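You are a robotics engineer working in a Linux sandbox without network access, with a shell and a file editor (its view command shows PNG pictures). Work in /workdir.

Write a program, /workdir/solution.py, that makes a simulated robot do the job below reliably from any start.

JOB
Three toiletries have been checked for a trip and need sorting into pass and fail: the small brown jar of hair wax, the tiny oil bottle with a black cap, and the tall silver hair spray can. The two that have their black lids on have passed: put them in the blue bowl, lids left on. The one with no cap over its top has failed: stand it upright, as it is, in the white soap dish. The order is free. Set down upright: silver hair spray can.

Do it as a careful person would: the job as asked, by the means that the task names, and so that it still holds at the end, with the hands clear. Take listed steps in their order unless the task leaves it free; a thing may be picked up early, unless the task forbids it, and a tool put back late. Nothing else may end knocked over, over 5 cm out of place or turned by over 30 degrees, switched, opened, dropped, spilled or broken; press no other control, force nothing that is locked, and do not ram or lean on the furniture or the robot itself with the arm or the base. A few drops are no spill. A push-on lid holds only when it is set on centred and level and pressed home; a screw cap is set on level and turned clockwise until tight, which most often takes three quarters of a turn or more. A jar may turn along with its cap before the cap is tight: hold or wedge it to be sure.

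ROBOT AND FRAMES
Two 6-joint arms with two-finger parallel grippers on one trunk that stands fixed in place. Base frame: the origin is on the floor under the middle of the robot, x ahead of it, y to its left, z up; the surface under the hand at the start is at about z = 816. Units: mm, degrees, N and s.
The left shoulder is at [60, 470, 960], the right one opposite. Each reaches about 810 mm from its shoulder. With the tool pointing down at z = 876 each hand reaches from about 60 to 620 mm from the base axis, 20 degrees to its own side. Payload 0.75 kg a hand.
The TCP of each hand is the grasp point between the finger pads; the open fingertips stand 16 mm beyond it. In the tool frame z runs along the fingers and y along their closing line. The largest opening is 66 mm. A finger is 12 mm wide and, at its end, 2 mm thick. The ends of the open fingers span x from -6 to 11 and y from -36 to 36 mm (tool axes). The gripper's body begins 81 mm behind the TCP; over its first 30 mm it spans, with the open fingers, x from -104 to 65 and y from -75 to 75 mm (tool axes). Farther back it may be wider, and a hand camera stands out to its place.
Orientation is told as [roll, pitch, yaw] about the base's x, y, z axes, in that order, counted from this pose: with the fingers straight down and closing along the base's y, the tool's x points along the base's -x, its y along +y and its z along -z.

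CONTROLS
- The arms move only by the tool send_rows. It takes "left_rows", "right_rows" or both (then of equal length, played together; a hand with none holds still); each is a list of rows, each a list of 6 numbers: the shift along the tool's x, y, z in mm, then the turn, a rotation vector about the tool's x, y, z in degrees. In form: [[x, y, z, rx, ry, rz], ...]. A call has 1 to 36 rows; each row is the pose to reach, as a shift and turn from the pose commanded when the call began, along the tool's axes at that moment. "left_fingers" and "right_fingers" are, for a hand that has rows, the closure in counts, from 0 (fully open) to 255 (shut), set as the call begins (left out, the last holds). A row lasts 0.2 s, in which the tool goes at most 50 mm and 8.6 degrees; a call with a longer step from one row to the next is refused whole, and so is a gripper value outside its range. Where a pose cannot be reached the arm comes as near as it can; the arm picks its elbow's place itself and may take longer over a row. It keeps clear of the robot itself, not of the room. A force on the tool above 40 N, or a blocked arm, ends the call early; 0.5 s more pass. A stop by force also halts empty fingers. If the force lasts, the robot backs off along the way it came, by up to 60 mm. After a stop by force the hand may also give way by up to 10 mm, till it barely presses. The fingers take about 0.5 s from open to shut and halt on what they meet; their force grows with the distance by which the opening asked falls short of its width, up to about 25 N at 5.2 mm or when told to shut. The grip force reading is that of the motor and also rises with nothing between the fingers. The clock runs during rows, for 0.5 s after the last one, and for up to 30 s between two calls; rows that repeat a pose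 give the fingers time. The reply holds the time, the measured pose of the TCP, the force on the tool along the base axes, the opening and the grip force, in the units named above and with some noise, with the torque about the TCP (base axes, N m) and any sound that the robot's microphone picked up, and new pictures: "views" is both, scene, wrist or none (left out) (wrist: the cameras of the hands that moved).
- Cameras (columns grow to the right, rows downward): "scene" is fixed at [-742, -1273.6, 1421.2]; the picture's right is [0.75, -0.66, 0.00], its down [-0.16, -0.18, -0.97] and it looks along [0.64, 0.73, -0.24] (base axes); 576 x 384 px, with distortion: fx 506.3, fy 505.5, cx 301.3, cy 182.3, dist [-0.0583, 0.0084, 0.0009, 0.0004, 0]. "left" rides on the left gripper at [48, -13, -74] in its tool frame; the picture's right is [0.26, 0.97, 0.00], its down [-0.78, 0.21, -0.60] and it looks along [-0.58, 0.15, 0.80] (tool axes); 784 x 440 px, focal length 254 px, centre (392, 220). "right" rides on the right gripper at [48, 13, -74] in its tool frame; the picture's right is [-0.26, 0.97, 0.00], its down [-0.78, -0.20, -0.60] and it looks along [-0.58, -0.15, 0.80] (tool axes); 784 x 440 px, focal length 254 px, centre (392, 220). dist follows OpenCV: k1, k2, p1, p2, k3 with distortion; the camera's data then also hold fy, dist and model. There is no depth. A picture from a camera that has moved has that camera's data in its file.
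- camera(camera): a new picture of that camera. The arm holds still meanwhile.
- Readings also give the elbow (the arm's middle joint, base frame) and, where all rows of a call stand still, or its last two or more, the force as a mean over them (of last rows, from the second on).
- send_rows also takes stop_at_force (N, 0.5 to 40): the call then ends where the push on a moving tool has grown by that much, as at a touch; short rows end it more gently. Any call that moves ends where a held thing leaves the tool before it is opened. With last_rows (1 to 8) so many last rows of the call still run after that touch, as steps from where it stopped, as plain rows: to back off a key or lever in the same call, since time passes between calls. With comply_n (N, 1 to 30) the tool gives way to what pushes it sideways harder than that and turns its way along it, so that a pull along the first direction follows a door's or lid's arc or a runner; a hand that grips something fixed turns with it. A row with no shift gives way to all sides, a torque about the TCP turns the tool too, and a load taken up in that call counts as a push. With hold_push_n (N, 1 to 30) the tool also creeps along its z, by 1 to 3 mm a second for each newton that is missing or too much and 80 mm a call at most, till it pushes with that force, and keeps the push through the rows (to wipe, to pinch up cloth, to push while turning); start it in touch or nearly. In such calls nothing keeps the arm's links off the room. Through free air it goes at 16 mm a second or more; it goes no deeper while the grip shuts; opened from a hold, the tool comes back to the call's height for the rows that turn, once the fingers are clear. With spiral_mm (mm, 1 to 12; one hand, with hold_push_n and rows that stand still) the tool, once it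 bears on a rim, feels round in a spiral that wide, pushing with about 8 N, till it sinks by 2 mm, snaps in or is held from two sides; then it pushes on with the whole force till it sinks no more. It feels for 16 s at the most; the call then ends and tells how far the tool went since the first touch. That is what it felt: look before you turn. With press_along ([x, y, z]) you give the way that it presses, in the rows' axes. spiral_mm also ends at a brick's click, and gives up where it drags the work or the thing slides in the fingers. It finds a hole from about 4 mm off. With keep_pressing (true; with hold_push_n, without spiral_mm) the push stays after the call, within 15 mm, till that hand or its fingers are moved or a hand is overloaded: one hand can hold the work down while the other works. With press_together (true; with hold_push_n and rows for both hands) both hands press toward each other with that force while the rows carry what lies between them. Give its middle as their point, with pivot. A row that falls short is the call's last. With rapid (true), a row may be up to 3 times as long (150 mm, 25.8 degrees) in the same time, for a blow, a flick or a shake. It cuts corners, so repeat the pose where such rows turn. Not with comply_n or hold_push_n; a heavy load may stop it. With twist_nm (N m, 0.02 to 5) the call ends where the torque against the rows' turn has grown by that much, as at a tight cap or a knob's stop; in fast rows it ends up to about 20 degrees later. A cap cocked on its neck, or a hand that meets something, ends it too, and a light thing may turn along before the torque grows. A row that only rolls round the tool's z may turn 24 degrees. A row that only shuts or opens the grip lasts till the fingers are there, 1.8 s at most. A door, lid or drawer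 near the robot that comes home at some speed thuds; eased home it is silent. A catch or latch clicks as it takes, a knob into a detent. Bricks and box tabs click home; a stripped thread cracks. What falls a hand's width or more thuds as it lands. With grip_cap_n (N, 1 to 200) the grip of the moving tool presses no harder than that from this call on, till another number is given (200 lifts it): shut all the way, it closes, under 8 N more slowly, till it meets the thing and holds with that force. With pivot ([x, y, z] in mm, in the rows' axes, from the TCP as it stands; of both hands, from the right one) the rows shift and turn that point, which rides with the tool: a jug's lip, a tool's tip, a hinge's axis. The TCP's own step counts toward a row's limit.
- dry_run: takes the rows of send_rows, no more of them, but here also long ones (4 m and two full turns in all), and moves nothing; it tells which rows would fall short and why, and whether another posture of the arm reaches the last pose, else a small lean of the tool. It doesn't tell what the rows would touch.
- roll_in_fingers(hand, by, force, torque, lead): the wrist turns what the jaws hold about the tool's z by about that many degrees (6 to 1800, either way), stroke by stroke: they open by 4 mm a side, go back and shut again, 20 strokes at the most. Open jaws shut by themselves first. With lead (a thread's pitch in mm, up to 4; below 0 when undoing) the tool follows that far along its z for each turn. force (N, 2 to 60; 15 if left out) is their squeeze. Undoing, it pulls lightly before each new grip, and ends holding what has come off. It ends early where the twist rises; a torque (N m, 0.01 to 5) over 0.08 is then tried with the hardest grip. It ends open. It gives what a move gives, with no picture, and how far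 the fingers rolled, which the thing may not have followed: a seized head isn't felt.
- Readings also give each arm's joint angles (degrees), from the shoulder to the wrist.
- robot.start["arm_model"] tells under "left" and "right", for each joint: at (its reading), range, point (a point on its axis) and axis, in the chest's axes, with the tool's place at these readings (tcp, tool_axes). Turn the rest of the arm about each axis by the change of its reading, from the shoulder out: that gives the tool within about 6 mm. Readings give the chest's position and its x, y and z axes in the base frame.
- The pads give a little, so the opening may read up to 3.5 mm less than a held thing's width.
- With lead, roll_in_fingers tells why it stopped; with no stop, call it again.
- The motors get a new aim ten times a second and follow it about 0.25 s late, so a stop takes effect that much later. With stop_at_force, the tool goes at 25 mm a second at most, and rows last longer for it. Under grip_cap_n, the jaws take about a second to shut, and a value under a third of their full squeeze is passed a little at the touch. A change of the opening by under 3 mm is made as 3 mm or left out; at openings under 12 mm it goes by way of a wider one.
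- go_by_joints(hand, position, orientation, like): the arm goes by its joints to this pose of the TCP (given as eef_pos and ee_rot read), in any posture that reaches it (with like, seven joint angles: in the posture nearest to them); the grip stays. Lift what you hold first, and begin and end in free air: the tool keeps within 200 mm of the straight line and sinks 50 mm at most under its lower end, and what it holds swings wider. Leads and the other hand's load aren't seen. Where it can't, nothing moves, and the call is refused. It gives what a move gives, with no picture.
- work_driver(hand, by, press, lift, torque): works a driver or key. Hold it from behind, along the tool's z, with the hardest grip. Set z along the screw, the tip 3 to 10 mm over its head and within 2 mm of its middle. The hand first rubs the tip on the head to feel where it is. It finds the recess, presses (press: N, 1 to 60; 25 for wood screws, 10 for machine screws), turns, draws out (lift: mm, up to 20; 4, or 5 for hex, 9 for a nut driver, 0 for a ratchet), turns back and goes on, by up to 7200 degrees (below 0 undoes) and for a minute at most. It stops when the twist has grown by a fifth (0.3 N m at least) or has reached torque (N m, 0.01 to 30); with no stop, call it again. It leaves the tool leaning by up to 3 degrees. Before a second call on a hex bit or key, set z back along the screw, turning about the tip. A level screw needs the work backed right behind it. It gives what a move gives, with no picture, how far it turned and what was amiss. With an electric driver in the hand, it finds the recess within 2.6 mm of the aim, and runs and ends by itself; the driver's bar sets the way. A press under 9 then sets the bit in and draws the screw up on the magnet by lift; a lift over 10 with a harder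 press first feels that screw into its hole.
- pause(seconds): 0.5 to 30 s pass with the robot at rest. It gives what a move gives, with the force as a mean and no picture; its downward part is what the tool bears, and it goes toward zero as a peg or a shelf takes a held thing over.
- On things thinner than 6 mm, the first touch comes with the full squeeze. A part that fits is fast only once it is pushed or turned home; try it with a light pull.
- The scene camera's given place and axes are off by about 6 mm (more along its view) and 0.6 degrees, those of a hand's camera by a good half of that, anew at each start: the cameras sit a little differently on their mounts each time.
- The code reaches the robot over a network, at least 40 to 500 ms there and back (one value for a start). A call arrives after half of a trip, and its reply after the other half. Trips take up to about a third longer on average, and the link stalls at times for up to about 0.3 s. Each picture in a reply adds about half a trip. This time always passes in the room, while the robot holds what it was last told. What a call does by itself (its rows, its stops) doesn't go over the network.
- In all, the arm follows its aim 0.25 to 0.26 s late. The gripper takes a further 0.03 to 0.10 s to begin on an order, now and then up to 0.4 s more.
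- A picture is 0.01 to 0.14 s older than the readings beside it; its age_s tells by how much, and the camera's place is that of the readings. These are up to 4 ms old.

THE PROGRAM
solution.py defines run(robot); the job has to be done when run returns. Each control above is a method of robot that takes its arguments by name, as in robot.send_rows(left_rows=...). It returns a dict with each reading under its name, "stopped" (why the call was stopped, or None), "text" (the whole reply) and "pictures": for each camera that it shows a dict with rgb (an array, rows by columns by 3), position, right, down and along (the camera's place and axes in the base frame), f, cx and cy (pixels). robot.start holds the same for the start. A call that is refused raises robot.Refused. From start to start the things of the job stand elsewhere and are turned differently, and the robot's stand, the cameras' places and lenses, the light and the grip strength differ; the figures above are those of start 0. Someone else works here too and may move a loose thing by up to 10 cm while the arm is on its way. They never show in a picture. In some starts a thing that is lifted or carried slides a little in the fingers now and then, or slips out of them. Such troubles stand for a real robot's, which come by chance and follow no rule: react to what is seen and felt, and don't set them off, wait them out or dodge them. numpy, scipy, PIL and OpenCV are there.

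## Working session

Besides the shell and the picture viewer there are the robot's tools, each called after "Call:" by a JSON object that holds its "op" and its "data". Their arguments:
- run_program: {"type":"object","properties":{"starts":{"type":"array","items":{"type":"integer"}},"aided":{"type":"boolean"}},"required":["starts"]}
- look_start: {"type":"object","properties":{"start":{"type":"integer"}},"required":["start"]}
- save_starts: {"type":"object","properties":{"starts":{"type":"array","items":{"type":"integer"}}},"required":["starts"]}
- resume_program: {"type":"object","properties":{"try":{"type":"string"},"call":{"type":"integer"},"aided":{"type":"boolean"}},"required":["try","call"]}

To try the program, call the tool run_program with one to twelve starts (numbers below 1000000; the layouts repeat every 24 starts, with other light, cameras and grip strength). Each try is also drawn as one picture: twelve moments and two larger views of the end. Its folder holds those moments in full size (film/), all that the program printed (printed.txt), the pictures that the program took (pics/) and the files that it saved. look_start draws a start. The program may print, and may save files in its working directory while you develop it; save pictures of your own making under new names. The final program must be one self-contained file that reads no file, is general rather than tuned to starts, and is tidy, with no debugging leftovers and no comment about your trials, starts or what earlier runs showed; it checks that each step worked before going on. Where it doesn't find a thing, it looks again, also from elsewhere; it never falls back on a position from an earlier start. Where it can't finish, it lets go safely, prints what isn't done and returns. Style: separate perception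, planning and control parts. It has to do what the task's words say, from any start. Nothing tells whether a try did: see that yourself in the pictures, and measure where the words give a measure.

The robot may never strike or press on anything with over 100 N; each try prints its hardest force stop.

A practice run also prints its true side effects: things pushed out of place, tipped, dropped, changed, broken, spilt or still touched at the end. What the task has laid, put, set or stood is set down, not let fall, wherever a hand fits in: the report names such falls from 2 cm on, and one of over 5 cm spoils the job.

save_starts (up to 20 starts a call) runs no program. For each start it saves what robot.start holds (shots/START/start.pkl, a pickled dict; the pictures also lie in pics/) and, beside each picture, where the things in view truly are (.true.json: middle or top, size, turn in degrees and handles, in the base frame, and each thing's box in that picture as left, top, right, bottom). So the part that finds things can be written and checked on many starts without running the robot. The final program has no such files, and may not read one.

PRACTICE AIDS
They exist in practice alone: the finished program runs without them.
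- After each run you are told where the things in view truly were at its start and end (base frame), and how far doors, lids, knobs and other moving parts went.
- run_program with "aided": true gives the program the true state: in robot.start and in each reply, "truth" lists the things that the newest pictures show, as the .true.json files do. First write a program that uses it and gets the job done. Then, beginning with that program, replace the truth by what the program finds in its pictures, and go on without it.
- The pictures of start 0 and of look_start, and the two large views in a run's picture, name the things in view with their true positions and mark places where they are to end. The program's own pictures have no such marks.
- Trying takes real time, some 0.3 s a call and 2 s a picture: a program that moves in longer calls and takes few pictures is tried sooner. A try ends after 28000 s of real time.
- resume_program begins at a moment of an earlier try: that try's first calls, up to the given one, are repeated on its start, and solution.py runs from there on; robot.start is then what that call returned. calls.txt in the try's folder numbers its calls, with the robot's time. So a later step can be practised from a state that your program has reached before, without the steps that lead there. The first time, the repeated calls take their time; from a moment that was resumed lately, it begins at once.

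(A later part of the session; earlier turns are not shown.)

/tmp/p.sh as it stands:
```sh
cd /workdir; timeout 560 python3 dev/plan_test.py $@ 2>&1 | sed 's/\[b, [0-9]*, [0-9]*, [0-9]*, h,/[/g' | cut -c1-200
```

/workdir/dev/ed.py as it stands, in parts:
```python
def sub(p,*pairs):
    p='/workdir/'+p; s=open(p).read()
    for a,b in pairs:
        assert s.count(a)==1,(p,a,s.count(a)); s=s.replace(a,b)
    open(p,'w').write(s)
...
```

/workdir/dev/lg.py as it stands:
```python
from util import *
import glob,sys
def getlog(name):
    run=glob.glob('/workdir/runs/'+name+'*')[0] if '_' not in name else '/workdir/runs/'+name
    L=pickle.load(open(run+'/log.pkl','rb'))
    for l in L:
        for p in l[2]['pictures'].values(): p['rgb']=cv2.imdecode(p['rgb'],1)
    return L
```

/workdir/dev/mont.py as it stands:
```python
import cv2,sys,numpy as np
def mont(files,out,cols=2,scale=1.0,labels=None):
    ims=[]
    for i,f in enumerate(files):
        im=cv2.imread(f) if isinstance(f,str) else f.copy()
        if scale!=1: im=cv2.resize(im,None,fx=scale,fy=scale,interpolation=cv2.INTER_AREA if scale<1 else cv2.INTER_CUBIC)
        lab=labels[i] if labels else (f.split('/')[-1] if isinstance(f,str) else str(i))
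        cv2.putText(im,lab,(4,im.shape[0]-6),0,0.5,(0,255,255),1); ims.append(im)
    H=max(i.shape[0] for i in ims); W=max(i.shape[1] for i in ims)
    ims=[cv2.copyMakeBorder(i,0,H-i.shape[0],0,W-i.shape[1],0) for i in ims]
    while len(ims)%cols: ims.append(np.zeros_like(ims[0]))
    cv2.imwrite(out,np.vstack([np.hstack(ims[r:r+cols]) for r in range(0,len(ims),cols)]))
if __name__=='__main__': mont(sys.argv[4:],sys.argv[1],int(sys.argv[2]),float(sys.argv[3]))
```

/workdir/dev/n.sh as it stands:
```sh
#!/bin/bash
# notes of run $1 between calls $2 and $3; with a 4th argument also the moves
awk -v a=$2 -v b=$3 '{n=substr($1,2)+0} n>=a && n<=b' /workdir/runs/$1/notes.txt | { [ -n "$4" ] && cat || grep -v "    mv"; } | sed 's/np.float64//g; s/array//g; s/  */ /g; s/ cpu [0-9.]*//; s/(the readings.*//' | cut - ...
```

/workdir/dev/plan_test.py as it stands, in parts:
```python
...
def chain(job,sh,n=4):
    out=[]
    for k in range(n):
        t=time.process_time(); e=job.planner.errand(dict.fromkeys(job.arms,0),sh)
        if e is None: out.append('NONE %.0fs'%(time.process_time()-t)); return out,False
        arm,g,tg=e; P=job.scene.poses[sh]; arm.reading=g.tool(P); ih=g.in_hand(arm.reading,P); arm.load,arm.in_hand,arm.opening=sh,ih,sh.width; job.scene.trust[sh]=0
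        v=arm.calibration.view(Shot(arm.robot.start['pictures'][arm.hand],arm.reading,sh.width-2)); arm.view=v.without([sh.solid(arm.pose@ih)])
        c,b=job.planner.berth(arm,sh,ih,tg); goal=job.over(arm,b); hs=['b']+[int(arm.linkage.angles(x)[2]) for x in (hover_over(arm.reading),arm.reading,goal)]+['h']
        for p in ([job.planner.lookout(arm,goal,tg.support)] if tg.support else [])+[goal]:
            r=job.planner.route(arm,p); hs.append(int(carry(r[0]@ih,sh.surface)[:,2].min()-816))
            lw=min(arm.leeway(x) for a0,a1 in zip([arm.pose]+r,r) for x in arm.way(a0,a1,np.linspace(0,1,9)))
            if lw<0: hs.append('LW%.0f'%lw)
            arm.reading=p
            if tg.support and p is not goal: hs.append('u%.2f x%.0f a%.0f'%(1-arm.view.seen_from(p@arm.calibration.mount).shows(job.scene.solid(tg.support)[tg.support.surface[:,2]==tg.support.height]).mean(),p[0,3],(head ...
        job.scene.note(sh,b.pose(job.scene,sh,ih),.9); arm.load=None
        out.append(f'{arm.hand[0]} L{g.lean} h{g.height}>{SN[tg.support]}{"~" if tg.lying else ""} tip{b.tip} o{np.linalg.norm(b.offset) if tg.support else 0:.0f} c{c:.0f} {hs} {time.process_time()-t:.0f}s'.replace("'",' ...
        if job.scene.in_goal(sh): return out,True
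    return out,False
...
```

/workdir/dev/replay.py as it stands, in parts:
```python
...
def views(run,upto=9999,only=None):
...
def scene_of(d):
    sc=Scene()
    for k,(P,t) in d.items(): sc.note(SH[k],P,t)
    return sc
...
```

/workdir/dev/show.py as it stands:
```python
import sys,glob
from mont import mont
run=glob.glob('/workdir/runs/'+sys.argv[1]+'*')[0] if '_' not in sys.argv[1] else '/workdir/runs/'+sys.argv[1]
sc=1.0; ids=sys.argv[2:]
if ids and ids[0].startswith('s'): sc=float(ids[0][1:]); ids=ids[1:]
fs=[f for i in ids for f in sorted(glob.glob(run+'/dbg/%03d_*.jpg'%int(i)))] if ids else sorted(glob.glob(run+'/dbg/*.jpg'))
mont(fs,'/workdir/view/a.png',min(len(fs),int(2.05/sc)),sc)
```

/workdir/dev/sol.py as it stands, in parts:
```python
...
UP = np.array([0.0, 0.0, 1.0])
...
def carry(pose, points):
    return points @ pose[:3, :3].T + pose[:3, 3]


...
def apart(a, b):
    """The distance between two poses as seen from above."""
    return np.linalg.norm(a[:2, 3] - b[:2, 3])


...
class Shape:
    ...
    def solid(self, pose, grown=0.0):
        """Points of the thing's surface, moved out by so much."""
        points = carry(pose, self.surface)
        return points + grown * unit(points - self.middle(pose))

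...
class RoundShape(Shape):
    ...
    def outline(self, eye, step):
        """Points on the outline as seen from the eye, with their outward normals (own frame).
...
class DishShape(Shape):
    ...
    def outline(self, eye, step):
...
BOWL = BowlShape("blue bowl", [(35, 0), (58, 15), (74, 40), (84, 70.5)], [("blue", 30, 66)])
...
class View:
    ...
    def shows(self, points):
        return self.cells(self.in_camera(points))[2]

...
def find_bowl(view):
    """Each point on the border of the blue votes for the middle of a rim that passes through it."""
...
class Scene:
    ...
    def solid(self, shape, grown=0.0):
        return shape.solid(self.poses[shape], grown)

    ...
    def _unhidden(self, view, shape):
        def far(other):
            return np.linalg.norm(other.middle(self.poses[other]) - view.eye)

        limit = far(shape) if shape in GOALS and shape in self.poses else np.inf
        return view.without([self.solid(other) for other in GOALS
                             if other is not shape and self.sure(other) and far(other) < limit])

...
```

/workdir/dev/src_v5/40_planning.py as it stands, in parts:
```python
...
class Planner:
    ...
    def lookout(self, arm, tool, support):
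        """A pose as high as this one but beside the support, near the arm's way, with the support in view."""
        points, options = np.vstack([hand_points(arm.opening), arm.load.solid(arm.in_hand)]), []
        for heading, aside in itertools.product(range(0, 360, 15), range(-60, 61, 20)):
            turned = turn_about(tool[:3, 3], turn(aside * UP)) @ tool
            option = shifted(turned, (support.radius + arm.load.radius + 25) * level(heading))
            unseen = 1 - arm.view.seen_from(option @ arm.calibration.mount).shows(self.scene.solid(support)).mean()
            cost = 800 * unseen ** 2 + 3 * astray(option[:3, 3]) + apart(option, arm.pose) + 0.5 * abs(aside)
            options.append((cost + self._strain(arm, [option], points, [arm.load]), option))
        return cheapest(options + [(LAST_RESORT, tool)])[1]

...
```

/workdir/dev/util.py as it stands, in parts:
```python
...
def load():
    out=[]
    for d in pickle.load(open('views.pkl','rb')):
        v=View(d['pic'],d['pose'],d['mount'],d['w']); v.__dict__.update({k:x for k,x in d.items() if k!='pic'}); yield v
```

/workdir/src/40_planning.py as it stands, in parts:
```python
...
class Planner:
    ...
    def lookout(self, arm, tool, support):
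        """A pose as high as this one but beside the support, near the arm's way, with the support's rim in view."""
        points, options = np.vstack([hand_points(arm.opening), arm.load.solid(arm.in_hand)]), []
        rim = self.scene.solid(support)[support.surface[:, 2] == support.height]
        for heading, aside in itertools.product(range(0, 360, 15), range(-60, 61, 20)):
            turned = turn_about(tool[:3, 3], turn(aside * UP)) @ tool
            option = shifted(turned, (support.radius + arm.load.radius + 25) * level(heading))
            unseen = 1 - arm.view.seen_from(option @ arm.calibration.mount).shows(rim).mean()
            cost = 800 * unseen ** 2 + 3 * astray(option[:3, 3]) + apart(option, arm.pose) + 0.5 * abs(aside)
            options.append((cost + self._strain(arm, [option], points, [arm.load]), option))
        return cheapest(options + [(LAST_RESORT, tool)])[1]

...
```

View /workdir/view/a.png

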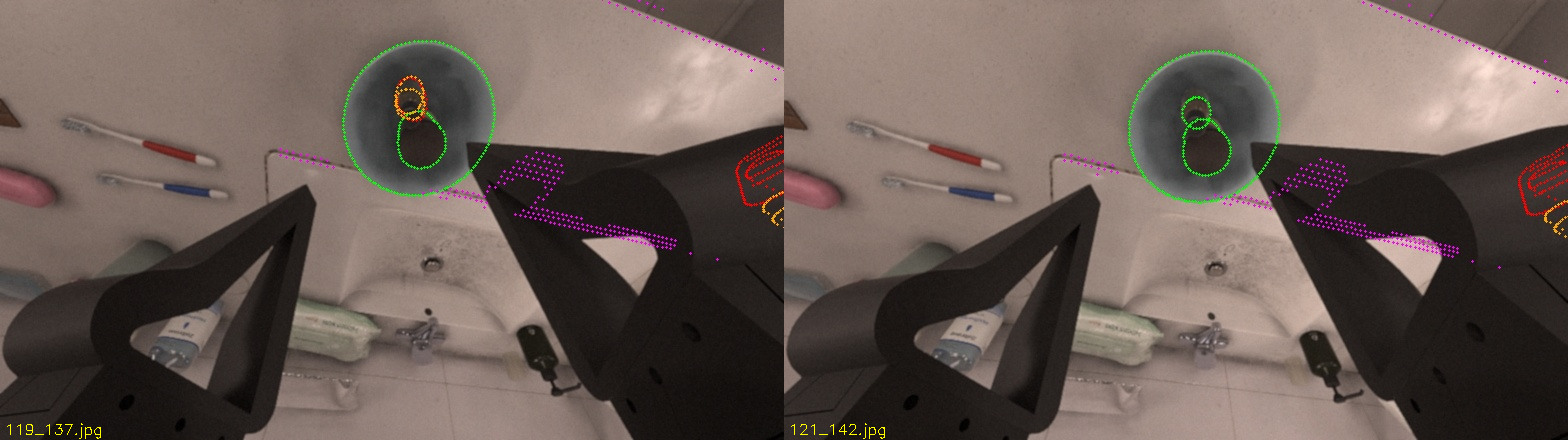

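```bash
cd /workdir; python3 - <<'E'
import sys; sys.path.insert(0,'dev')
from ed import *
sub('src/40_planning.py',("rim = self.scene.solid(support)[support.surface[:, 2] == support.height]","rim = carry(self.scene.poses[support], support.outline(400 * UP, 8.0)[0])"))
sub('dev/plan_test.py',("shows(job.scene.solid(tg.support)[tg.support.surface[:,2]==tg.support.height]).mean()","shows(carry(job.scene.poses[tg.support],tg.support.outline(400*UP,8.)[0])).mean()"))
E
python3 dev/build.py; (bash /tmp/p.sh 0 1 2 3 4 5 6 7 > /tmp/a.txt & bash /tmp/p.sh 8 12 14 16 18 19 20 22 > /tmp/b.txt; wait); cat /tmp/a.txt /tmp/b.txt | sed 's/tip[0-9]* o[0-9]* c[0-9]*//g; s/ h[0-9]*>[a-z]*//g'; grep -h "look \['bowl'\]" runs/016_*/notes.txt | grep -c "bowl?"; grep -h "look \['bowl'\]" runs/016_*/notes.txt | wc -l; grep -n "APPROACH\|PICK" runs/016_start3003/notes.txt | cut -c1-80
```

```text
0 can: l L24  [ 14, u0.04 x411 a40, 38] 0s ; jar: r L12  [ 51, u0.47 x333 a-40, 88] 1s ; bot: r L6  [ 44, u0.48 x295 a-20, 91] 6s
1 can: l L12  [ 14, u0.00 x394 a60, 39] 0s ; jar: r L12  [ 15, u0.48 x407 a-60, 88] 1s ; bot: r L24  [ 39, u0.48 x305 a20, 91] 8s
2 can: l L12  [ 14, u0.00 x407 a40, 38] 0s ; jar: r L18  [ 17, u0.50 x347 a-20, 88] 1s ; bot: r L30  [ 60, u0.47 x316 a0, 91] 12s
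3 can: l L12  [ 14, u0.03 x310 a-60, 39] 0s ; jar: r L18  [ 17, u0.59 x297 a-20, 88] 1s ; bot: r L30  [ 84, u0.45 x297 a-20, 94] 15s
4 can: l L12  [ 15, u0.00 x322 a0, 39] 0s ; jar: r L12  [ 18, u0.48 x394 a-20, 88] 1s ; bot: r L18  [ 38, u0.45 x387 a-20, 91] 6s
5 can: l L12  [ 15, u0.00 x400 a20, 39] 0s ; jar: r L18  [ 27, u0.55 x363 a0, 88] 1s ; bot: r L24  [ 81, u0.44 x391 a-40, 94] 8s
6 can: l L12  [ 15, u0.00 x427 a0, 38] 0s ; jar: r L18  [ 18, u0.52 x320 a-40, 88] 1s ; bot: r L24  [ 87, u0.47 x289 a-60, 94] 9s
7 can: l L12  [ 14, u0.00 x323 a0, 39] 0s ; jar: r L12  [ 24, u0.50 x318 a-60, 88] 1s ; bot: r L24  [ 81, u0.44 x290 a-40, 94] 10s
8 can: l L18  [ 15, u0.03 x342 a60, 39] 0s ; jar: r L12  [ 15, u0.48 x363 a-60, 88] 1s ; bot: r L18  [ 86, u0.45 x358 a-60, 94] 7s
12 can: l L12  [ 15, u0.07 x389 a60, 39] 0s ; jar: r L12  [ 29, u0.47 x307 a0, 88] 1s ; bot: r L18  [ 15, u0.47 x299 a0, 88] 7s
14 can: l L12  [ 15, u0.01 x415 a20, 39] 0s ; jar: r L12  [ 18, u0.53 x318 a-20, 88] 1s ; bot: r L24  [ 87, u0.48 x322 a-60, 94] 10s
16 can: l L12  [ 15, u0.00 x318 a60, 39] 0s ; jar: r L12  [ 50, u0.47 x361 a-60, 88] 1s ; bot: r L12  [ 57, u0.41 x292 a-20, 91] 7s
18 can: l L12  [ 15, u0.00 x340 a60, 39] 0s ; jar: r L12  [ 18, u0.50 x288 a-20, 88] 1s ; bot: r L18  [ 86, u0.55 x289 a0, 94] 7s
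19 jar: r L12  [ 14, u0.47 x375 a-60, 88] 1s ; bot: r L18  [ 81, u0.45 x336 a-40, 94] 7s ; can: l L12  [ 14, u0.10 x406 a-60, 39] 0s
20 can: l L12  [ 15, u0.00 x340 a60, 39] 0s ; jar: r L12  [ 50, u0.45 x341 a-40, 88] 1s ; bot: r L6  [ 47, u0.48 x304 a-20, 91] 6s
22 can: l L12  [ 15, u0.10 x385 a0, 39] 0s ; jar: r L12  [ 51, u0.52 x351 a-60, 88] 1s ; bot: r L12  [ 84, u0.44 x314 a-40, 94] 7s
4
56
17:[11 27s] PICK left can h-35 L12 z132
29:[23 56s] APPROACH left ('dish', None, False)
48:[37 84s] PICK left jar h-99 L24 z38
59:[48 106s] APPROACH left ('bowl', None, False)
86:[70 151s] PICK left bot h-53 L12 z37
97:[82 176s] APPROACH left ('bowl', None, False)
128:[105 221s] PICK left bot h-53 L12 z37
141:[119 248s] APPROACH left ('bowl', None, False)
172:[142 293s] PICK left bot h-53 L12 z37
183:[154 320s] APPROACH left ('bowl', None, False)
214:[177 365s] PICK left bot h-53 L12 z37
225:[189 395s] APPROACH left ('bowl', None, False)
255:[211 439s] PICK right bot h69 L30 z37
267:[224 466s] APPROACH right ('bowl', None, False)
```

```bash
cd /workdir; cat dev/replay.py | head -40; cat dev/bw.py | head -30
```

```text
from lg import *
SH={'jar':JAR,'bot':BOTTLE,'can':CAN,'bowl':BOWL,'dish':DISH}
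def views(run,upto=9999,only=None):
    L=getlog(run); V=pickle.load(open('/workdir/runs/'+run+'/views.pkl','rb'))
    shots=[i for i,l in enumerate(L) if i and l[2]['pictures']]
    tints={h:View(p,campose(p),np.linalg.inv(readpose(L[0][2],h))@campose(p),66).tint for h,p in L[0][2]['pictures'].items()}
    for v,i in zip(V,shots):
        if i>upto: break
        if only and i not in only: continue
        h,p=next(iter(L[i][2]['pictures'].items())); a=v['arms'][h]
        view=View(p,v['pose'],a['mount'],L[i][2][h+'_gripper_width'],tints[h]); view.raw=view
        if a['load']: view=view.without([carry(a['pose']@a['in_hand'],SH[a['load']].surface)])
        yield i,view,v,a,L
def scene_of(d):
    sc=Scene()
    for k,(P,t) in d.items(): sc.note(SH[k],P,t)
    return sc
TN={'jar':('hair wax tin','wax tin lid',34),'bot':('oil dropper bottle','lid',40),'can':('hair spray can','spray button',94),'bowl':('small plastic bowl',None,35.5),'dish':('soap dish',None,12)}
def truths(L,i):
    T={}
    for l in L[:i+1]:
        for t in l[2].get('truth') or []:
            if 'centre' in t: T[t['name']]=t
    return T
def true_pose(T,k):
    n,top,h=TN[k]; c=np.array(T[n]['centre'])
    if top is None: return pose_of(c-h*UP,turn(T[n]['yaw']*UP) if k=='dish' else None)
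    z=unit(np.array(T[top]['centre'])-c)
    R=turn(heading_of(z)*UP)@turn([0,np.degrees(np.arccos(z[2])),0])
    return pose_of(c-h*z,R)
from replay import *
for run in sys.argv[1:]:
    out=[]
    for i,view,v,a,L in views(run,upto=140):
        T=truths(L,i)
        if 'small plastic bowl' not in T: continue
        P=true_pose(T,'bowl'); sc=scene_of(v['before']); view=sc._unhidden(view,BOWL)
        iv=view.shows(carry(P,BOWL.outline(carry(np.linalg.inv(P),view.eye),3.0)[0])).mean()
        t=time.time(); s=find_bowl(view); t=time.time()-t
        if iv<.15 and (not s or s[0].quality<.3): continue
        out.append('%d%s iv%.1f '%(i,'*' if 'bowl' in v['wanted'] else '',iv)+('q%.2f %s'%(s[0].quality,str(np.round((s[0].pose-P)[:3,3]).astype(int)).replace('  ',' ')) if s else '-'))
    print(run,'%.2fs'%t,'; '.join(out))
```

```bash
cd /workdir/dev; cat > lk.py <<'E'
from replay import *
import glob,os
rows=[]
for d in sorted(glob.glob('/workdir/runs/01[46]_*')):
    run=os.path.basename(d); V=pickle.load(open(d+'/views.pkl','rb')); only=[v['i'] for v in V if v['wanted']==['bowl']]
    for i,view,v,a,L in views(run,only=only):
        sc=scene_of(v['before']); P=sc.poses[BOWL]
        if not a['load']: continue
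        rim=view.shows(carry(P,BOWL.outline(400*UP,8.)[0])).mean(); sol=view.shows(sc.solid(BOWL)).mean()
        s=find_bowl(sc._unhidden(view,BOWL)); 
        rows.append((apart(a['pose'],P)>70,a['load'],round(rim,2),round(sol,2),round(s[0].quality,2) if s else 0))
for far in (1,0):
    print(far,' '.join('%s%.2f/%.2f:%.2f'%(r[1][0],*r[2:]) for r in sorted([r for r in rows if r[0]==far],key=lambda r:r[-1])))
E
python3 lk.py 2>&1 | cut -c1-1500
```

```text
1 b0.29/0.60:0.03 b0.32/0.64:0.04 b0.29/0.60:0.05 b0.29/0.61:0.06 j0.21/0.10:0.24 j0.47/0.55:0.38 j0.47/0.55:0.41 j0.45/0.50:0.41 b0.39/0.45:0.44 j0.29/0.24:0.45 b0.39/0.37:0.46 j0.30/0.32:0.46 j0.33/0.35:0.47 j0.32/0.30:0.49 b0.47/0.74:0.49 j0.42/0.60:0.51 b0.53/0.82:0.51 b0.41/0.45:0.52 j0.39/0.77:0.52 j0.50/0.79:0.54 b0.56/0.76:0.55 j0.39/0.77:0.56 b0.45/0.83:0.57 j0.41/0.76:0.57 j0.36/0.71:0.57 b0.33/0.71:0.58 j0.38/0.73:0.58 b0.47/0.79:0.58 j0.32/0.69:0.59 j0.39/0.76:0.59 j0.38/0.75:0.60 j0.41/0.77:0.60 b0.39/0.76:0.61 b0.45/0.55:0.62 b0.53/0.82:0.62 j0.42/0.75:0.62 b0.52/0.80:0.62 b0.41/0.79:0.65 j0.41/0.69:0.67 b0.48/0.87:0.67 b0.44/0.86:0.67 b0.39/0.76:0.68 j0.17/0.45:0.69 b0.50/0.55:0.71 j0.35/0.71:0.71 b0.44/0.87:0.71 b0.39/0.55:0.75 b0.36/0.67:0.85
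0 j0.32/0.29:0.67 j0.33/0.27:0.79 j0.32/0.24:0.79 b0.52/0.63:0.81 j0.35/0.39:0.82 b0.45/0.60:0.84 b0.41/0.52:0.86 b0.45/0.51:0.86 j0.30/0.43:0.86 b0.41/0.54:0.86 b0.47/0.55:0.86 j0.32/0.36:0.86 b0.44/0.56:0.87 b0.42/0.56:0.87 b0.39/0.57:0.87 b0.36/0.50:0.87 b0.53/0.57:0.87 j0.33/0.32:0.87 b0.41/0.51:0.87 j0.32/0.36:0.88 b0.39/0.56:0.88 b0.39/0.52:0.88 j0.30/0.33:0.88 j0.30/0.33:0.88 j0.29/0.30:0.88 j0.32/0.42:0.88 b0.48/0.62:0.88 b0.38/0.51:0.88 b0.41/0.60:0.88 b0.45/0.55:0.88 b0.48/0.63:0.88 j0.32/0.30:0.89 j0.30/0.32:0.89 b0.38/0.49:0.89 j0.29/0.42:0.89 j0.32/0.42:0.89 j0.30/0.33:0.89 j0.33/0.35:0.89 j0.27/0.31:0.90 j0.32/0.31:0.90 j0.33/0.33:0.90
```

```bash
cd /workdir; python3 - <<'E'
import sys; sys.path.insert(0,'dev')
from ed import *
sub('src/40_planning.py',("        rim = carry(self.scene.poses[support], support.outline(400 * UP, 8.0)[0])\n",""),(".shows(rim).mean()",".shows(self.scene.solid(support)).mean()"),("with the support's rim in view","with the support in view"))
E
python3 dev/build.py logwrap.py sabot.py; diff -r src dev/src_v5
```

```text
diff -r src/60_job.py dev/src_v5/60_job.py
111c111
<         self.look(arm, *wanted)
---
>         seen = self.look(arm, *wanted)
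113a114
>         return seen
132,133c133,134
<         self.check_hold(arm, 20, support)
<         if not self.scene.sure(support):
---
>         if not self.check_hold(arm, 20, support):
>             self.scene.doubt(support)
144d144
<             self.scene.doubt(target.support)
```

Call:
{"op": "run_program", "data": {"starts": [1923,1930,1940,261,268,500], "aided": true}}

```text
start 1923: the program ran to its end; ended at 312 s after 157 calls; force stops 0; side effects: wash bowl was pushed out of place; picture: runs/017_start1923/film.png
truly, at the start (base frame, mm): hair wax tin middle [330.0, 81.0, 850.0], turned -90.0 degrees; small plastic bowl middle [323.0, -80.0, 852.0], turned -73.0 degrees; oil dropper bottle middle [290.0, 161.0, 856.0], turned -90.0 degrees; hair spray can middle [275.0, 314.0, 910.0], turned -120.0 degrees; soap dish top [420.0, 351.0, 826.0], turned -2.0 degrees; spray button middle [275.0, 314.0, 1013.0], slid to -0.0 (shut 0.0, open 3.0); toothbrush middle [530.0, -500.0, 824.0], turned -95.0 degrees; lid middle [290.0, 161.0, 890.0], turned -90.0 degrees; toothbrush middle [600.0, -490.0, 824.0], turned -86.0 degrees; soap dish middle [420.0, 351.0, 828.0], turned -2.0 degrees; wax tin lid middle [330.0, 81.0, 880.0], turned -90.0 degrees; comb middle [540.0, -750.0, 818.0], turned -83.0 degrees; tumbler middle [730.0, -420.0, 862.0], turned -90.0 degrees; bar of soap middle [650.0, -710.0, 831.0], turned -102.0 degrees; pumice stone middle [440.0, 91.0, 833.0], turned -90.0 degrees; top toiletry drawer middle [443.0, -643.0, 657.0], slid to 0.0 (shut 0.0, open 400.0)
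truly, at the end (base frame, mm): hair wax tin middle [317.0, -129.0, 857.0], turned -78.0 degrees; small plastic bowl middle [308.0, -141.0, 852.0], turned -69.0 degrees; oil dropper bottle middle [293.0, -163.0, 864.0], turned -108.0 degrees; hair spray can middle [419.0, 351.0, 919.0], turned -100.0 degrees; soap dish top [420.0, 351.0, 826.0], turned -2.0 degrees; spray button middle [419.0, 351.0, 1022.0], slid to -0.0 (shut 0.0, open 3.0); soap dish middle [420.0, 351.0, 828.0], turned -2.0 degrees; lid middle [293.0, -163.0, 898.0], turned -108.0 degrees; wax tin lid middle [317.0, -129.0, 887.0], turned -78.0 degrees; toothbrush middle [530.0, -500.0, 824.0], turned -95.0 degrees; sponge middle [580.0, 520.0, 832.0]
truly, parts that move: spray button slides from 0 (shut) to 3 (open) mm: -0 at the start, -0 to -0 on the way, -0 at the end; top toiletry drawer slides from 0 (shut) to 400 (open) mm: 0 at the start, 0 to 0 on the way, 0 at the end; soap pump slides from 0 (shut) to 15 (open) mm: -0 at the start, -0 to -0 on the way, -0 at the end; right cupboard door turns from 0 (shut) to 95 (open) degrees: 0 at the start, 0 to 0 on the way, 0 at the end; left cupboard door turns from 0 (shut) to 95 (open) degrees: 0 at the start, 0 to 0 on the way, 0 at the end
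Setback: the soap dish is not where it was.
Done: the hair wax jar in the blue bowl.
Done: the oil bottle in the blue bowl.
Done: the hair spray can in the soap dish.

start 1930: the program ran to its end; ended at 758 s after 239 calls; force stops 0; side effects: none; picture: runs/017_start1930/film.png
truly, at the start (base frame, mm): hair wax tin middle [330.0, -3.0, 850.0], turned -90.0 degrees; small plastic bowl middle [327.0, -221.0, 852.0], turned -80.0 degrees; oil dropper bottle middle [290.0, 77.0, 856.0], turned -90.0 degrees; hair spray can middle [408.0, 130.0, 910.0], turned 64.0 degrees; soap dish top [416.0, 277.0, 826.0], turned 147.0 degrees; spray button middle [408.0, 130.0, 1013.0], slid to -0.0 (shut 0.0, open 3.0); wax tin lid middle [330.0, -3.0, 880.0], turned -90.0 degrees; lid middle [290.0, 77.0, 890.0], turned -90.0 degrees; pumice stone middle [440.0, 7.0, 833.0], turned -90.0 degrees; soap dish middle [416.0, 277.0, 828.0], turned 147.0 degrees
truly, at the end (base frame, mm): hair wax tin middle [343.0, -229.0, 857.0], turned -86.0 degrees; small plastic bowl middle [328.0, -230.0, 852.0], turned -72.0 degrees; oil dropper bottle middle [302.0, -123.0, 832.0], turned 152.0 degrees; hair spray can middle [415.0, 278.0, 919.0], turned 79.0 degrees; spray button middle [415.0, 278.0, 1022.0], slid to -0.0 (shut 0.0, open 3.0); wax tin lid middle [343.0, -229.0, 887.0], turned -86.0 degrees; soap dish middle [416.0, 277.0, 828.0], turned 147.0 degrees; lid middle [286.0, -153.0, 832.0], turned 152.0 degrees; sponge middle [580.0, 470.0, 832.0]; toothbrush middle [530.0, -550.0, 824.0], turned -95.0 degrees; nail brush middle [580.0, 580.0, 833.0], turned -5.0 degrees
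truly, parts that move: spray button slides from 0 (shut) to 3 (open) mm: -0 at the start, -0 to -0 on the way, -0 at the end; soap pump slides from 0 (shut) to 15 (open) mm: -0 at the start, -0 to -0 on the way, -0 at the end; right cupboard door turns from 0 (shut) to 95 (open) degrees: 0 at the start, 0 to 0 on the way, 0 at the end; left cupboard door turns from 0 (shut) to 95 (open) degrees: 0 at the start, 0 to 0 on the way, 0 at the end
Setback: the oil bottle has slid in the fingers.
Setback: the oil bottle is not where it was.
Setback: the fingers did not close on the oil bottle.
Setback: the oil bottle is nowhere to be seen.
Done: the hair wax jar in the blue bowl.
NOT DONE: the oil bottle in the blue bowl.
Done: the hair spray can in the soap dish.

start 1940: the program ran to its end; ended at 241 s after 119 calls; force stops 0; side effects: none; picture: runs/017_start1940/film.png
truly, at the start (base frame, mm): hair wax tin middle [283.0, -90.0, 850.0], turned -90.0 degrees; small plastic bowl middle [363.0, -253.0, 852.0], turned -27.0 degrees; oil dropper bottle middle [243.0, -10.0, 856.0], turned -90.0 degrees; hair spray can middle [409.0, 66.0, 910.0], turned -150.0 degrees; soap dish top [308.0, 247.0, 826.0], turned 50.0 degrees; spray button middle [409.0, 66.0, 1013.0], slid to -0.0 (shut 0.0, open 3.0); wax tin lid middle [283.0, -90.0, 880.0], turned -90.0 degrees; lid middle [243.0, -10.0, 890.0], turned -90.0 degrees; pumice stone middle [393.0, -80.0, 833.0], turned -90.0 degrees; soap dish middle [308.0, 247.0, 828.0], turned 50.0 degrees
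truly, at the end (base frame, mm): hair wax tin middle [376.0, -259.0, 857.0], turned -116.0 degrees; small plastic bowl middle [364.0, -267.0, 852.0], turned -31.0 degrees; oil dropper bottle middle [343.0, -283.0, 864.0], turned -132.0 degrees; hair spray can middle [308.0, 247.0, 919.0], turned -143.0 degrees; soap dish top [308.0, 247.0, 826.0], turned 50.0 degrees; spray button middle [308.0, 247.0, 1022.0], slid to -0.0 (shut 0.0, open 3.0); lid middle [343.0, -284.0, 899.0], turned -132.0 degrees; wax tin lid middle [376.0, -259.0, 887.0], turned -116.0 degrees; soap dish middle [308.0, 247.0, 828.0], turned 50.0 degrees; sponge middle [580.0, 420.0, 832.0]; toothbrush middle [530.0, -600.0, 824.0], turned -95.0 degrees; nail brush middle [580.0, 530.0, 833.0], turned -5.0 degrees
truly, parts that move: spray button slides from 0 (shut) to 3 (open) mm: -0 at the start, -0 to -0 on the way, -0 at the end; right cupboard door turns from 0 (shut) to 95 (open) degrees: 0 at the start, 0 to 0 on the way, 0 at the end; left cupboard door turns from 0 (shut) to 95 (open) degrees: 0 at the start, 0 to 0 on the way, 0 at the end
Done: the hair wax jar in the blue bowl.
Done: the oil bottle in the blue bowl.
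Done: the hair spray can in the soap dish.

start 261: the program ran to its end; ended at 331 s after 170 calls; force stops 0; side effects: none; picture: runs/017_start261/film.png
truly, at the start (base frame, mm): hair wax tin middle [410.0, -90.0, 850.0], turned -90.0 degrees; small plastic bowl middle [390.0, -261.0, 852.0], turned 82.0 degrees; oil dropper bottle middle [370.0, -10.0, 856.0], turned -90.0 degrees; hair spray can middle [505.0, 171.0, 910.0], turned 31.0 degrees; soap dish top [445.0, 309.0, 826.0], turned -106.0 degrees; lid middle [370.0, -10.0, 890.0], turned -90.0 degrees; wax tin lid middle [410.0, -90.0, 880.0], turned -90.0 degrees; spray button middle [505.0, 171.0, 1013.0], slid to -0.0 (shut 0.0, open 3.0); pumice stone middle [520.0, -80.0, 833.0], turned -90.0 degrees; soap dish middle [445.0, 309.0, 828.0], turned -106.0 degrees
truly, at the end (base frame, mm): hair wax tin middle [403.0, -253.0, 857.0], turned -44.0 degrees; small plastic bowl middle [390.0, -260.0, 852.0], turned 82.0 degrees; oil dropper bottle middle [367.0, -273.0, 863.0], turned -109.0 degrees; hair spray can middle [445.0, 308.0, 919.0], turned 126.0 degrees; soap dish top [445.0, 309.0, 826.0], turned -106.0 degrees; spray button middle [445.0, 308.0, 1022.0], slid to -0.0 (shut 0.0, open 3.0); lid middle [366.0, -272.0, 898.0], turned -109.0 degrees; wax tin lid middle [403.0, -253.0, 887.0], turned -44.0 degrees; soap dish middle [445.0, 309.0, 828.0], turned -106.0 degrees; sponge middle [630.0, 420.0, 832.0]
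truly, parts that move: spray button slides from 0 (shut) to 3 (open) mm: -0 at the start, -0 to -0 on the way, -0 at the end; soap pump slides from 0 (shut) to 15 (open) mm: -0 at the start, -0 to -0 on the way, -0 at the end; left cupboard door turns from 0 (shut) to 95 (open) degrees: 0 at the start, 0 to 0 on the way, 0 at the end; drain stopper slides from 0 (shut) to 11 (open) mm: -0 at the start, -0 to -0 on the way, -0 at the end; right cupboard door turns from 0 (shut) to 95 (open) degrees: 0 at the start, 0 to 0 on the way, 0 at the end
Setback: own drop.
Done: the hair wax jar in the blue bowl.
Done: the oil bottle in the blue bowl.
Done: the hair spray can in the soap dish.

start 268: the program ran to its end; ended at 297 s after 145 calls; force stops 0; side effects: none; picture: runs/017_start268/film.png
truly, at the start (base frame, mm): hair wax tin middle [380.0, -39.0, 850.0], turned -90.0 degrees; small plastic bowl middle [448.0, -236.0, 852.0], turned -92.0 degrees; oil dropper bottle middle [340.0, 41.0, 856.0], turned -90.0 degrees; hair spray can middle [306.0, 111.0, 910.0], turned -87.0 degrees; soap dish top [378.0, 298.0, 826.0], turned -119.0 degrees; spray button middle [306.0, 111.0, 1013.0], slid to -0.0 (shut 0.0, open 3.0); wax tin lid middle [380.0, -39.0, 880.0], turned -90.0 degrees; lid middle [340.0, 41.0, 890.0], turned -90.0 degrees; soap dish middle [378.0, 298.0, 828.0], turned -119.0 degrees; pumice stone middle [490.0, -29.0, 833.0], turned -90.0 degrees
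truly, at the end (base frame, mm): hair wax tin middle [461.0, -228.0, 857.0], turned -112.0 degrees; small plastic bowl middle [448.0, -236.0, 852.0], turned -92.0 degrees; oil dropper bottle middle [426.0, -251.0, 864.0], turned -123.0 degrees; hair spray can middle [377.0, 298.0, 919.0], turned -36.0 degrees; soap dish top [378.0, 298.0, 826.0], turned -119.0 degrees; spray button middle [377.0, 298.0, 1022.0], slid to -0.0 (shut 0.0, open 3.0); lid middle [427.0, -252.0, 898.0], turned -123.0 degrees; soap dish middle [378.0, 298.0, 828.0], turned -119.0 degrees; wax tin lid middle [461.0, -228.0, 887.0], turned -112.0 degrees
truly, parts that move: spray button slides from 0 (shut) to 3 (open) mm: -0 at the start, -0 to -0 on the way, -0 at the end; drain stopper slides from 0 (shut) to 11 (open) mm: -0 at the start, -0 to -0 on the way, -0 at the end; right cupboard door turns from 0 (shut) to 95 (open) degrees: 0 at the start, 0 to 0 on the way, 0 at the end; left cupboard door turns from 0 (shut) to 95 (open) degrees: 0 at the start, 0 to 0 on the way, 0 at the end
Setback: own drop.
Done: the hair wax jar in the blue bowl.
Done: the oil bottle in the blue bowl.
Done: the hair spray can in the soap dish.

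start 500: the program ran to its end; ended at 880 s after 324 calls; force stops 0; side effects: pumice stone was pushed out of place; picture: runs/017_start500/film.png
truly, at the start (base frame, mm): hair wax tin middle [283.0, -90.0, 850.0], turned -90.0 degrees; small plastic bowl middle [363.0, -253.0, 852.0], turned -27.0 degrees; oil dropper bottle middle [243.0, -10.0, 856.0], turned -90.0 degrees; hair spray can middle [409.0, 66.0, 910.0], turned -150.0 degrees; soap dish top [308.0, 247.0, 826.0], turned 50.0 degrees; spray button middle [409.0, 66.0, 1013.0], slid to -0.0 (shut 0.0, open 3.0); lid middle [243.0, -10.0, 890.0], turned -90.0 degrees; wax tin lid middle [283.0, -90.0, 880.0], turned -90.0 degrees; soap dish middle [308.0, 247.0, 828.0], turned 50.0 degrees; pumice stone middle [393.0, -80.0, 833.0], turned -90.0 degrees
truly, at the end (base frame, mm): hair wax tin middle [354.0, -270.0, 861.0], turned -109.0 degrees; small plastic bowl middle [365.0, -260.0, 852.0], turned -24.0 degrees; oil dropper bottle middle [387.0, -246.0, 863.0], turned -126.0 degrees; hair spray can middle [309.0, 247.0, 919.0], turned -141.0 degrees; soap dish top [308.0, 247.0, 826.0], turned 50.0 degrees; spray button middle [309.0, 247.0, 1022.0], slid to -0.0 (shut 0.0, open 3.0); wax tin lid middle [354.0, -270.0, 891.0], turned -109.0 degrees; lid middle [387.0, -245.0, 898.0], turned -126.0 degrees; soap dish middle [308.0, 247.0, 828.0], turned 50.0 degrees; sponge middle [580.0, 420.0, 832.0]; toothbrush middle [530.0, -600.0, 824.0], turned -95.0 degrees; nail brush middle [580.0, 530.0, 833.0], turned -5.0 degrees
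truly, parts that move: spray button slides from 0 (shut) to 3 (open) mm: -0 at the start, -0 to -0 on the way, -0 at the end; soap pump slides from 0 (shut) to 15 (open) mm: -0 at the start, -0 to -0 on the way, -0 at the end; right cupboard door turns from 0 (shut) to 95 (open) degrees: 0 at the start, 0 to 0 on the way, 0 at the end; drain stopper slides from 0 (shut) to 11 (open) mm: -0 at the start, -0 to -0 on the way, -0 at the end; left cupboard door turns from 0 (shut) to 95 (open) degrees: 0 at the start, 0 to 0 on the way, 0 at the end
Setback: own drop.
Setback: the hair wax jar is not where it was.
Setback: the hair wax jar has slid in the fingers.
Setback: the hair wax jar slipped out of the fingers.
Setback: there is no way to set the hair wax jar down.
Setback: the hair wax jar has slid in the fingers.
Setback: the hair wax jar has slid in the fingers.
Done: the hair wax jar in the blue bowl.
Done: the oil bottle in the blue bowl.
Done: the hair spray can in the soap dish.
```

```bash
cd /workdir; n=$(grep -m1 "SETBACK" runs/017_start1930/notes.txt | awk '{print substr($1,2)}'); bash dev/n.sh 017_start1930 $((n-6)) $((n+62)) | cut -c1-170 | head -70
```

```text
[102 214s] look [] held [17.4 0.1 29.1] tilt 0.8
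[105 218s] look [] held [17.9 0.4 27.7] tilt 1.4
[105 218s] APPROACH right ('bowl', None, False)
[105 218s] berth 30 (([-24.8, -23.2, 0. ]), 43, 0)
[107 225s] look ['bowl'] bowl [ 322 -224 811] t0 1.00 e[-8 -4]; held [17.7 -0.1 27.2] tilt 1.8
[107 225s] SETBACK the oil bottle has slid in the fingers
[107 225s] RECOVER
[107 225s] SET_ASIDE right
[108 226s] look [] held [17.6 -0.1 27.6] tilt 2.2
[108 226s] PUT right (None, ([ 323.1, -121.8, 927.3]), np.False_)
[108 226s] berth 0 (([ 320., -100., 0.]), 55, 0)
[110 233s] look [] held [17.3 0. 28.7] tilt 0.4
[111 234s] look [] held [17. -0. 29.4] tilt 0.5
[118 242s] look [] held [17. 0.2 30.1] tilt 0.2
[118 242s] RELEASE right
[122 253s] INSPECT jar
[124 256s] look ['jar', 'bowl'] jar [ 342 -227 816] t2 0.88 e[-4 -5]; bowl [ 324 -226 813] t0 1.00 e[-6 -6]
[124 256s] PICK right bot h85 L12 z37
[127 271s] look ['bot'] bot? [320 -99 816] t0 0.28 e[ 2 14]; bot~[ 308 -133] 0.34
[127 271s] SETBACK the oil bottle is not where it was
[127 271s] RECOVER
[128 273s] FIND bot
[130 278s] look ['bot'] bot? [320 -99 816] t0 0.14 e[ 2 14]; bot~[ 308 -133] 0.34
[132 287s] look ['bot'] bot? [320 -99 816] t0 0.07 e[ 2 14]; bot~[ 210 -115] 0.34
[134 297s] look ['bot'] bot? [320 -99 816] t0 0.03 e[ 2 14]; bot~[ 210 -115] 0.34
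[136 308s] look ['bot'] bot [ 308 -123 822] t0 0.58 e[ -9 -10]
[136 308s] INSPECT jar
[138 312s] look ['jar', 'bowl'] jar [ 343 -223 814] t4 0.89 e[-4 -3]; bot? [ 308 -123 822] t0 0.44 e[ -9 -10]; bowl [ 323 -225 813] t0 1.00 e[-7 -5]
[138 312s] FIND bot
[140 315s] look ['bot'] bot? [ 308 -123 822] t0 0.22 e[ -9 -10]; bot~[ 210 -133] 0.34
[142 326s] look ['bot'] bot? [ 308 -123 822] t0 0.11 e[ -9 -10]; bot~[ 209 -113] 0.34
[144 336s] look ['bot'] bot? [ 308 -123 822] t0 0.05 e[ -9 -10]; bot~[209 -66] 0.40
[146 346s] look ['bot'] bot? [ 308 -123 822] t0 0.03 e[ -9 -10]; bot~[209 -66] 0.40
[148 356s] look ['bot'] bot? [ 308 -123 822] t0 0.01 e[ -9 -10]; bot~[ 205 -172] 0.47
[150 367s] look ['bot'] bot? [ 308 -123 822] t0 0.01 e[ -9 -10]; bot~[ 205 -172] 0.47
[152 379s] look ['bot'] bot? [ 308 -123 822] t0 0.00 e[ -9 -10]; bot~[ 205 -172] 0.47
[154 386s] look ['bot'] bot? [ 308 -123 822] t0 0.00 e[ -9 -10]; bot~[ 307 -125] 0.52
[156 397s] look ['bot'] bot? [ 308 -123 822] t0 0.00 e[ -9 -10]; bot~[ 307 -125] 0.52
[158 406s] look ['bot'] bot? [ 308 -123 822] t0 0.00 e[ -9 -10]; bot~[ 307 -125] 0.52
[160 416s] look ['bot'] bot? [ 308 -123 822] t0 0.00 e[ -9 -10]; bot~[ 307 -125] 0.52
[162 426s] look ['bot'] bot? [ 308 -123 822] t0 0.00 e[ -9 -10]; bot~[ 307 -125] 0.52
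[165 442s] look ['bot'] bot [308 -98 839] t90 0.63 e[ -5 -26]
[165 442s] PICK right bot h96 L0 z29
[169 480s] look ['bot'] bot [ 311 -122 813] t0 0.77 e[-6 -9]
```

```bash
cd /workdir; bash dev/n.sh 017_start1930 84 102 x | cut -c1-150 | head -24;  bash dev/n.sh 017_start1930 111 122 x | cut -c1-150; cd dev; python3 show.py 017_start1930 s0.66 97 99 102 108 118 124 127 136 169
```

```text
[85 180s] look ['bot'] bot [285 76 807] t0 0.85 e[-5 -1]
[86 182s] mv r pick [273 46 954] miss [ 1.4 -0.3 4.5] dz -4.7 w 51.0 Fz 7.8
[87 183s] look ['bot'] bot [285 74 810] t0 0.85 e[-5 -3]
[88 185s] mv r pick [278 56 913] miss [-0.5 0.3 0.1] dz 0.0 w 51.0 Fz 5.8
[89 186s] look ['bot'] bot [284 74 811] t0 0.85 e[-6 -3]
[90 189s] mv r pick [285 76 849] miss [1.3 0.5 1.1] dz -1.4 w 51.0 Fz 1.5
[92 192s] mv r pick [287 79 865] miss [-4.7 0.4 -6.1] dz 7.3 w 30.2 Fz -9.7
[93 193s] look [] held [ 5.9 -0.2 -0.5] tilt 0.6
[93 193s] SABOTAGE belief bowl [ 6. 66.3 0. ]
[93 193s] APPROACH right ('bowl', None, False)
[93 193s] berth 33 (([-22.1, -25.8, 0. ]), 49, 0)
[94 200s] mv r go [308 -56 936] miss [0. 1. 0.] dz -0.0 w 30.1 Fz -9.7
[95 201s] look ['bowl'] jar? [ 329 -207 812] t2 0.76 e[-8 3]; bowl [ 317 -219 813] t0 1.00 e[-11 1]; held [ 6.8 -0.3 -1.1] tilt 1.2
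[95 201s] PUT right ('bowl', None, False)
[95 201s] berth 31 (([-24.3, -23.8, 0. ]), 44, 0)
[96 207s] mv r go [ 297 -237 936] miss [ 1.2 -1.1 1.4] dz -1.7 w 30.1 Fz 3.6
[97 208s] look ['bowl'] bowl [ 320 -227 811] t0 1.00 e[-9 -6]; held [16.8 -0.5 29.7] tilt 13.8
[98 210s] mv r lower [ 306 -240 929] miss [-0.8 1.1 1. ] dz -0.9 w 30.1 Fz -3.9
[99 211s] mv r lower [ 306 -240 922] miss [0.9 0.5 1.1] dz -1.1 w 30.1 Fz 6.8
[100 212s] mv r lower [ 306 -240 915] miss [0.5 0.5 0.7] dz -0.7 w 30.1 Fz 6.0
[101 214s] mv r lower [ 306 -240 909] miss [-0.6 -1.1 0. ] dz 0.0 w 30.1 Fz 6.6
[102 214s] look [] held [17.4 0.1 29.1] tilt 0.8
[111 234s] look [] held [17. -0. 29.4] tilt 0.5
[112 236s] mv r lower [329 -87 898] miss [ 0.6 -0.4 0.4] dz -0.5 w 30.1 Fz 2.1
[113 237s] mv r lower [329 -87 895] miss [-0.4 0. -1.2] dz 1.2 w 30.1 Fz 2.8
[114 238s] mv r lower [329 -87 891] miss [0.2 0.4 0.3] dz -0.3 w 30.1 Fz 5.0
[115 239s] mv r lower [329 -87 890] miss [-1.1 1.3 -3.2] dz 3.2 w 30.1 Fz 1.0
[116 240s] mv r lower [329 -87 884] miss [ 0.3 -0.9 0.5] dz -0.6 w 30.1 Fz 5.6
[117 242s] mv r lower [329 -87 883] miss [ 0.3 -0.6 1.3] dz -1.3 w 30.1 Fz 6.1
[118 242s] look [] held [17. 0.2 30.1] tilt 0.2
[118 242s] RELEASE right
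[120 248s] mv r release [327 -92 983] miss [ 0.5 -0.3 -2.9] dz 2.9 w 45.1 Fz -9.8
[122 253s] mv r withdraw [ 326 -97 1122] miss [-1.3 1. 1.9] dz -1.9 w 65.9 Fz -17.0
[122 253s] INSPECT jar
```

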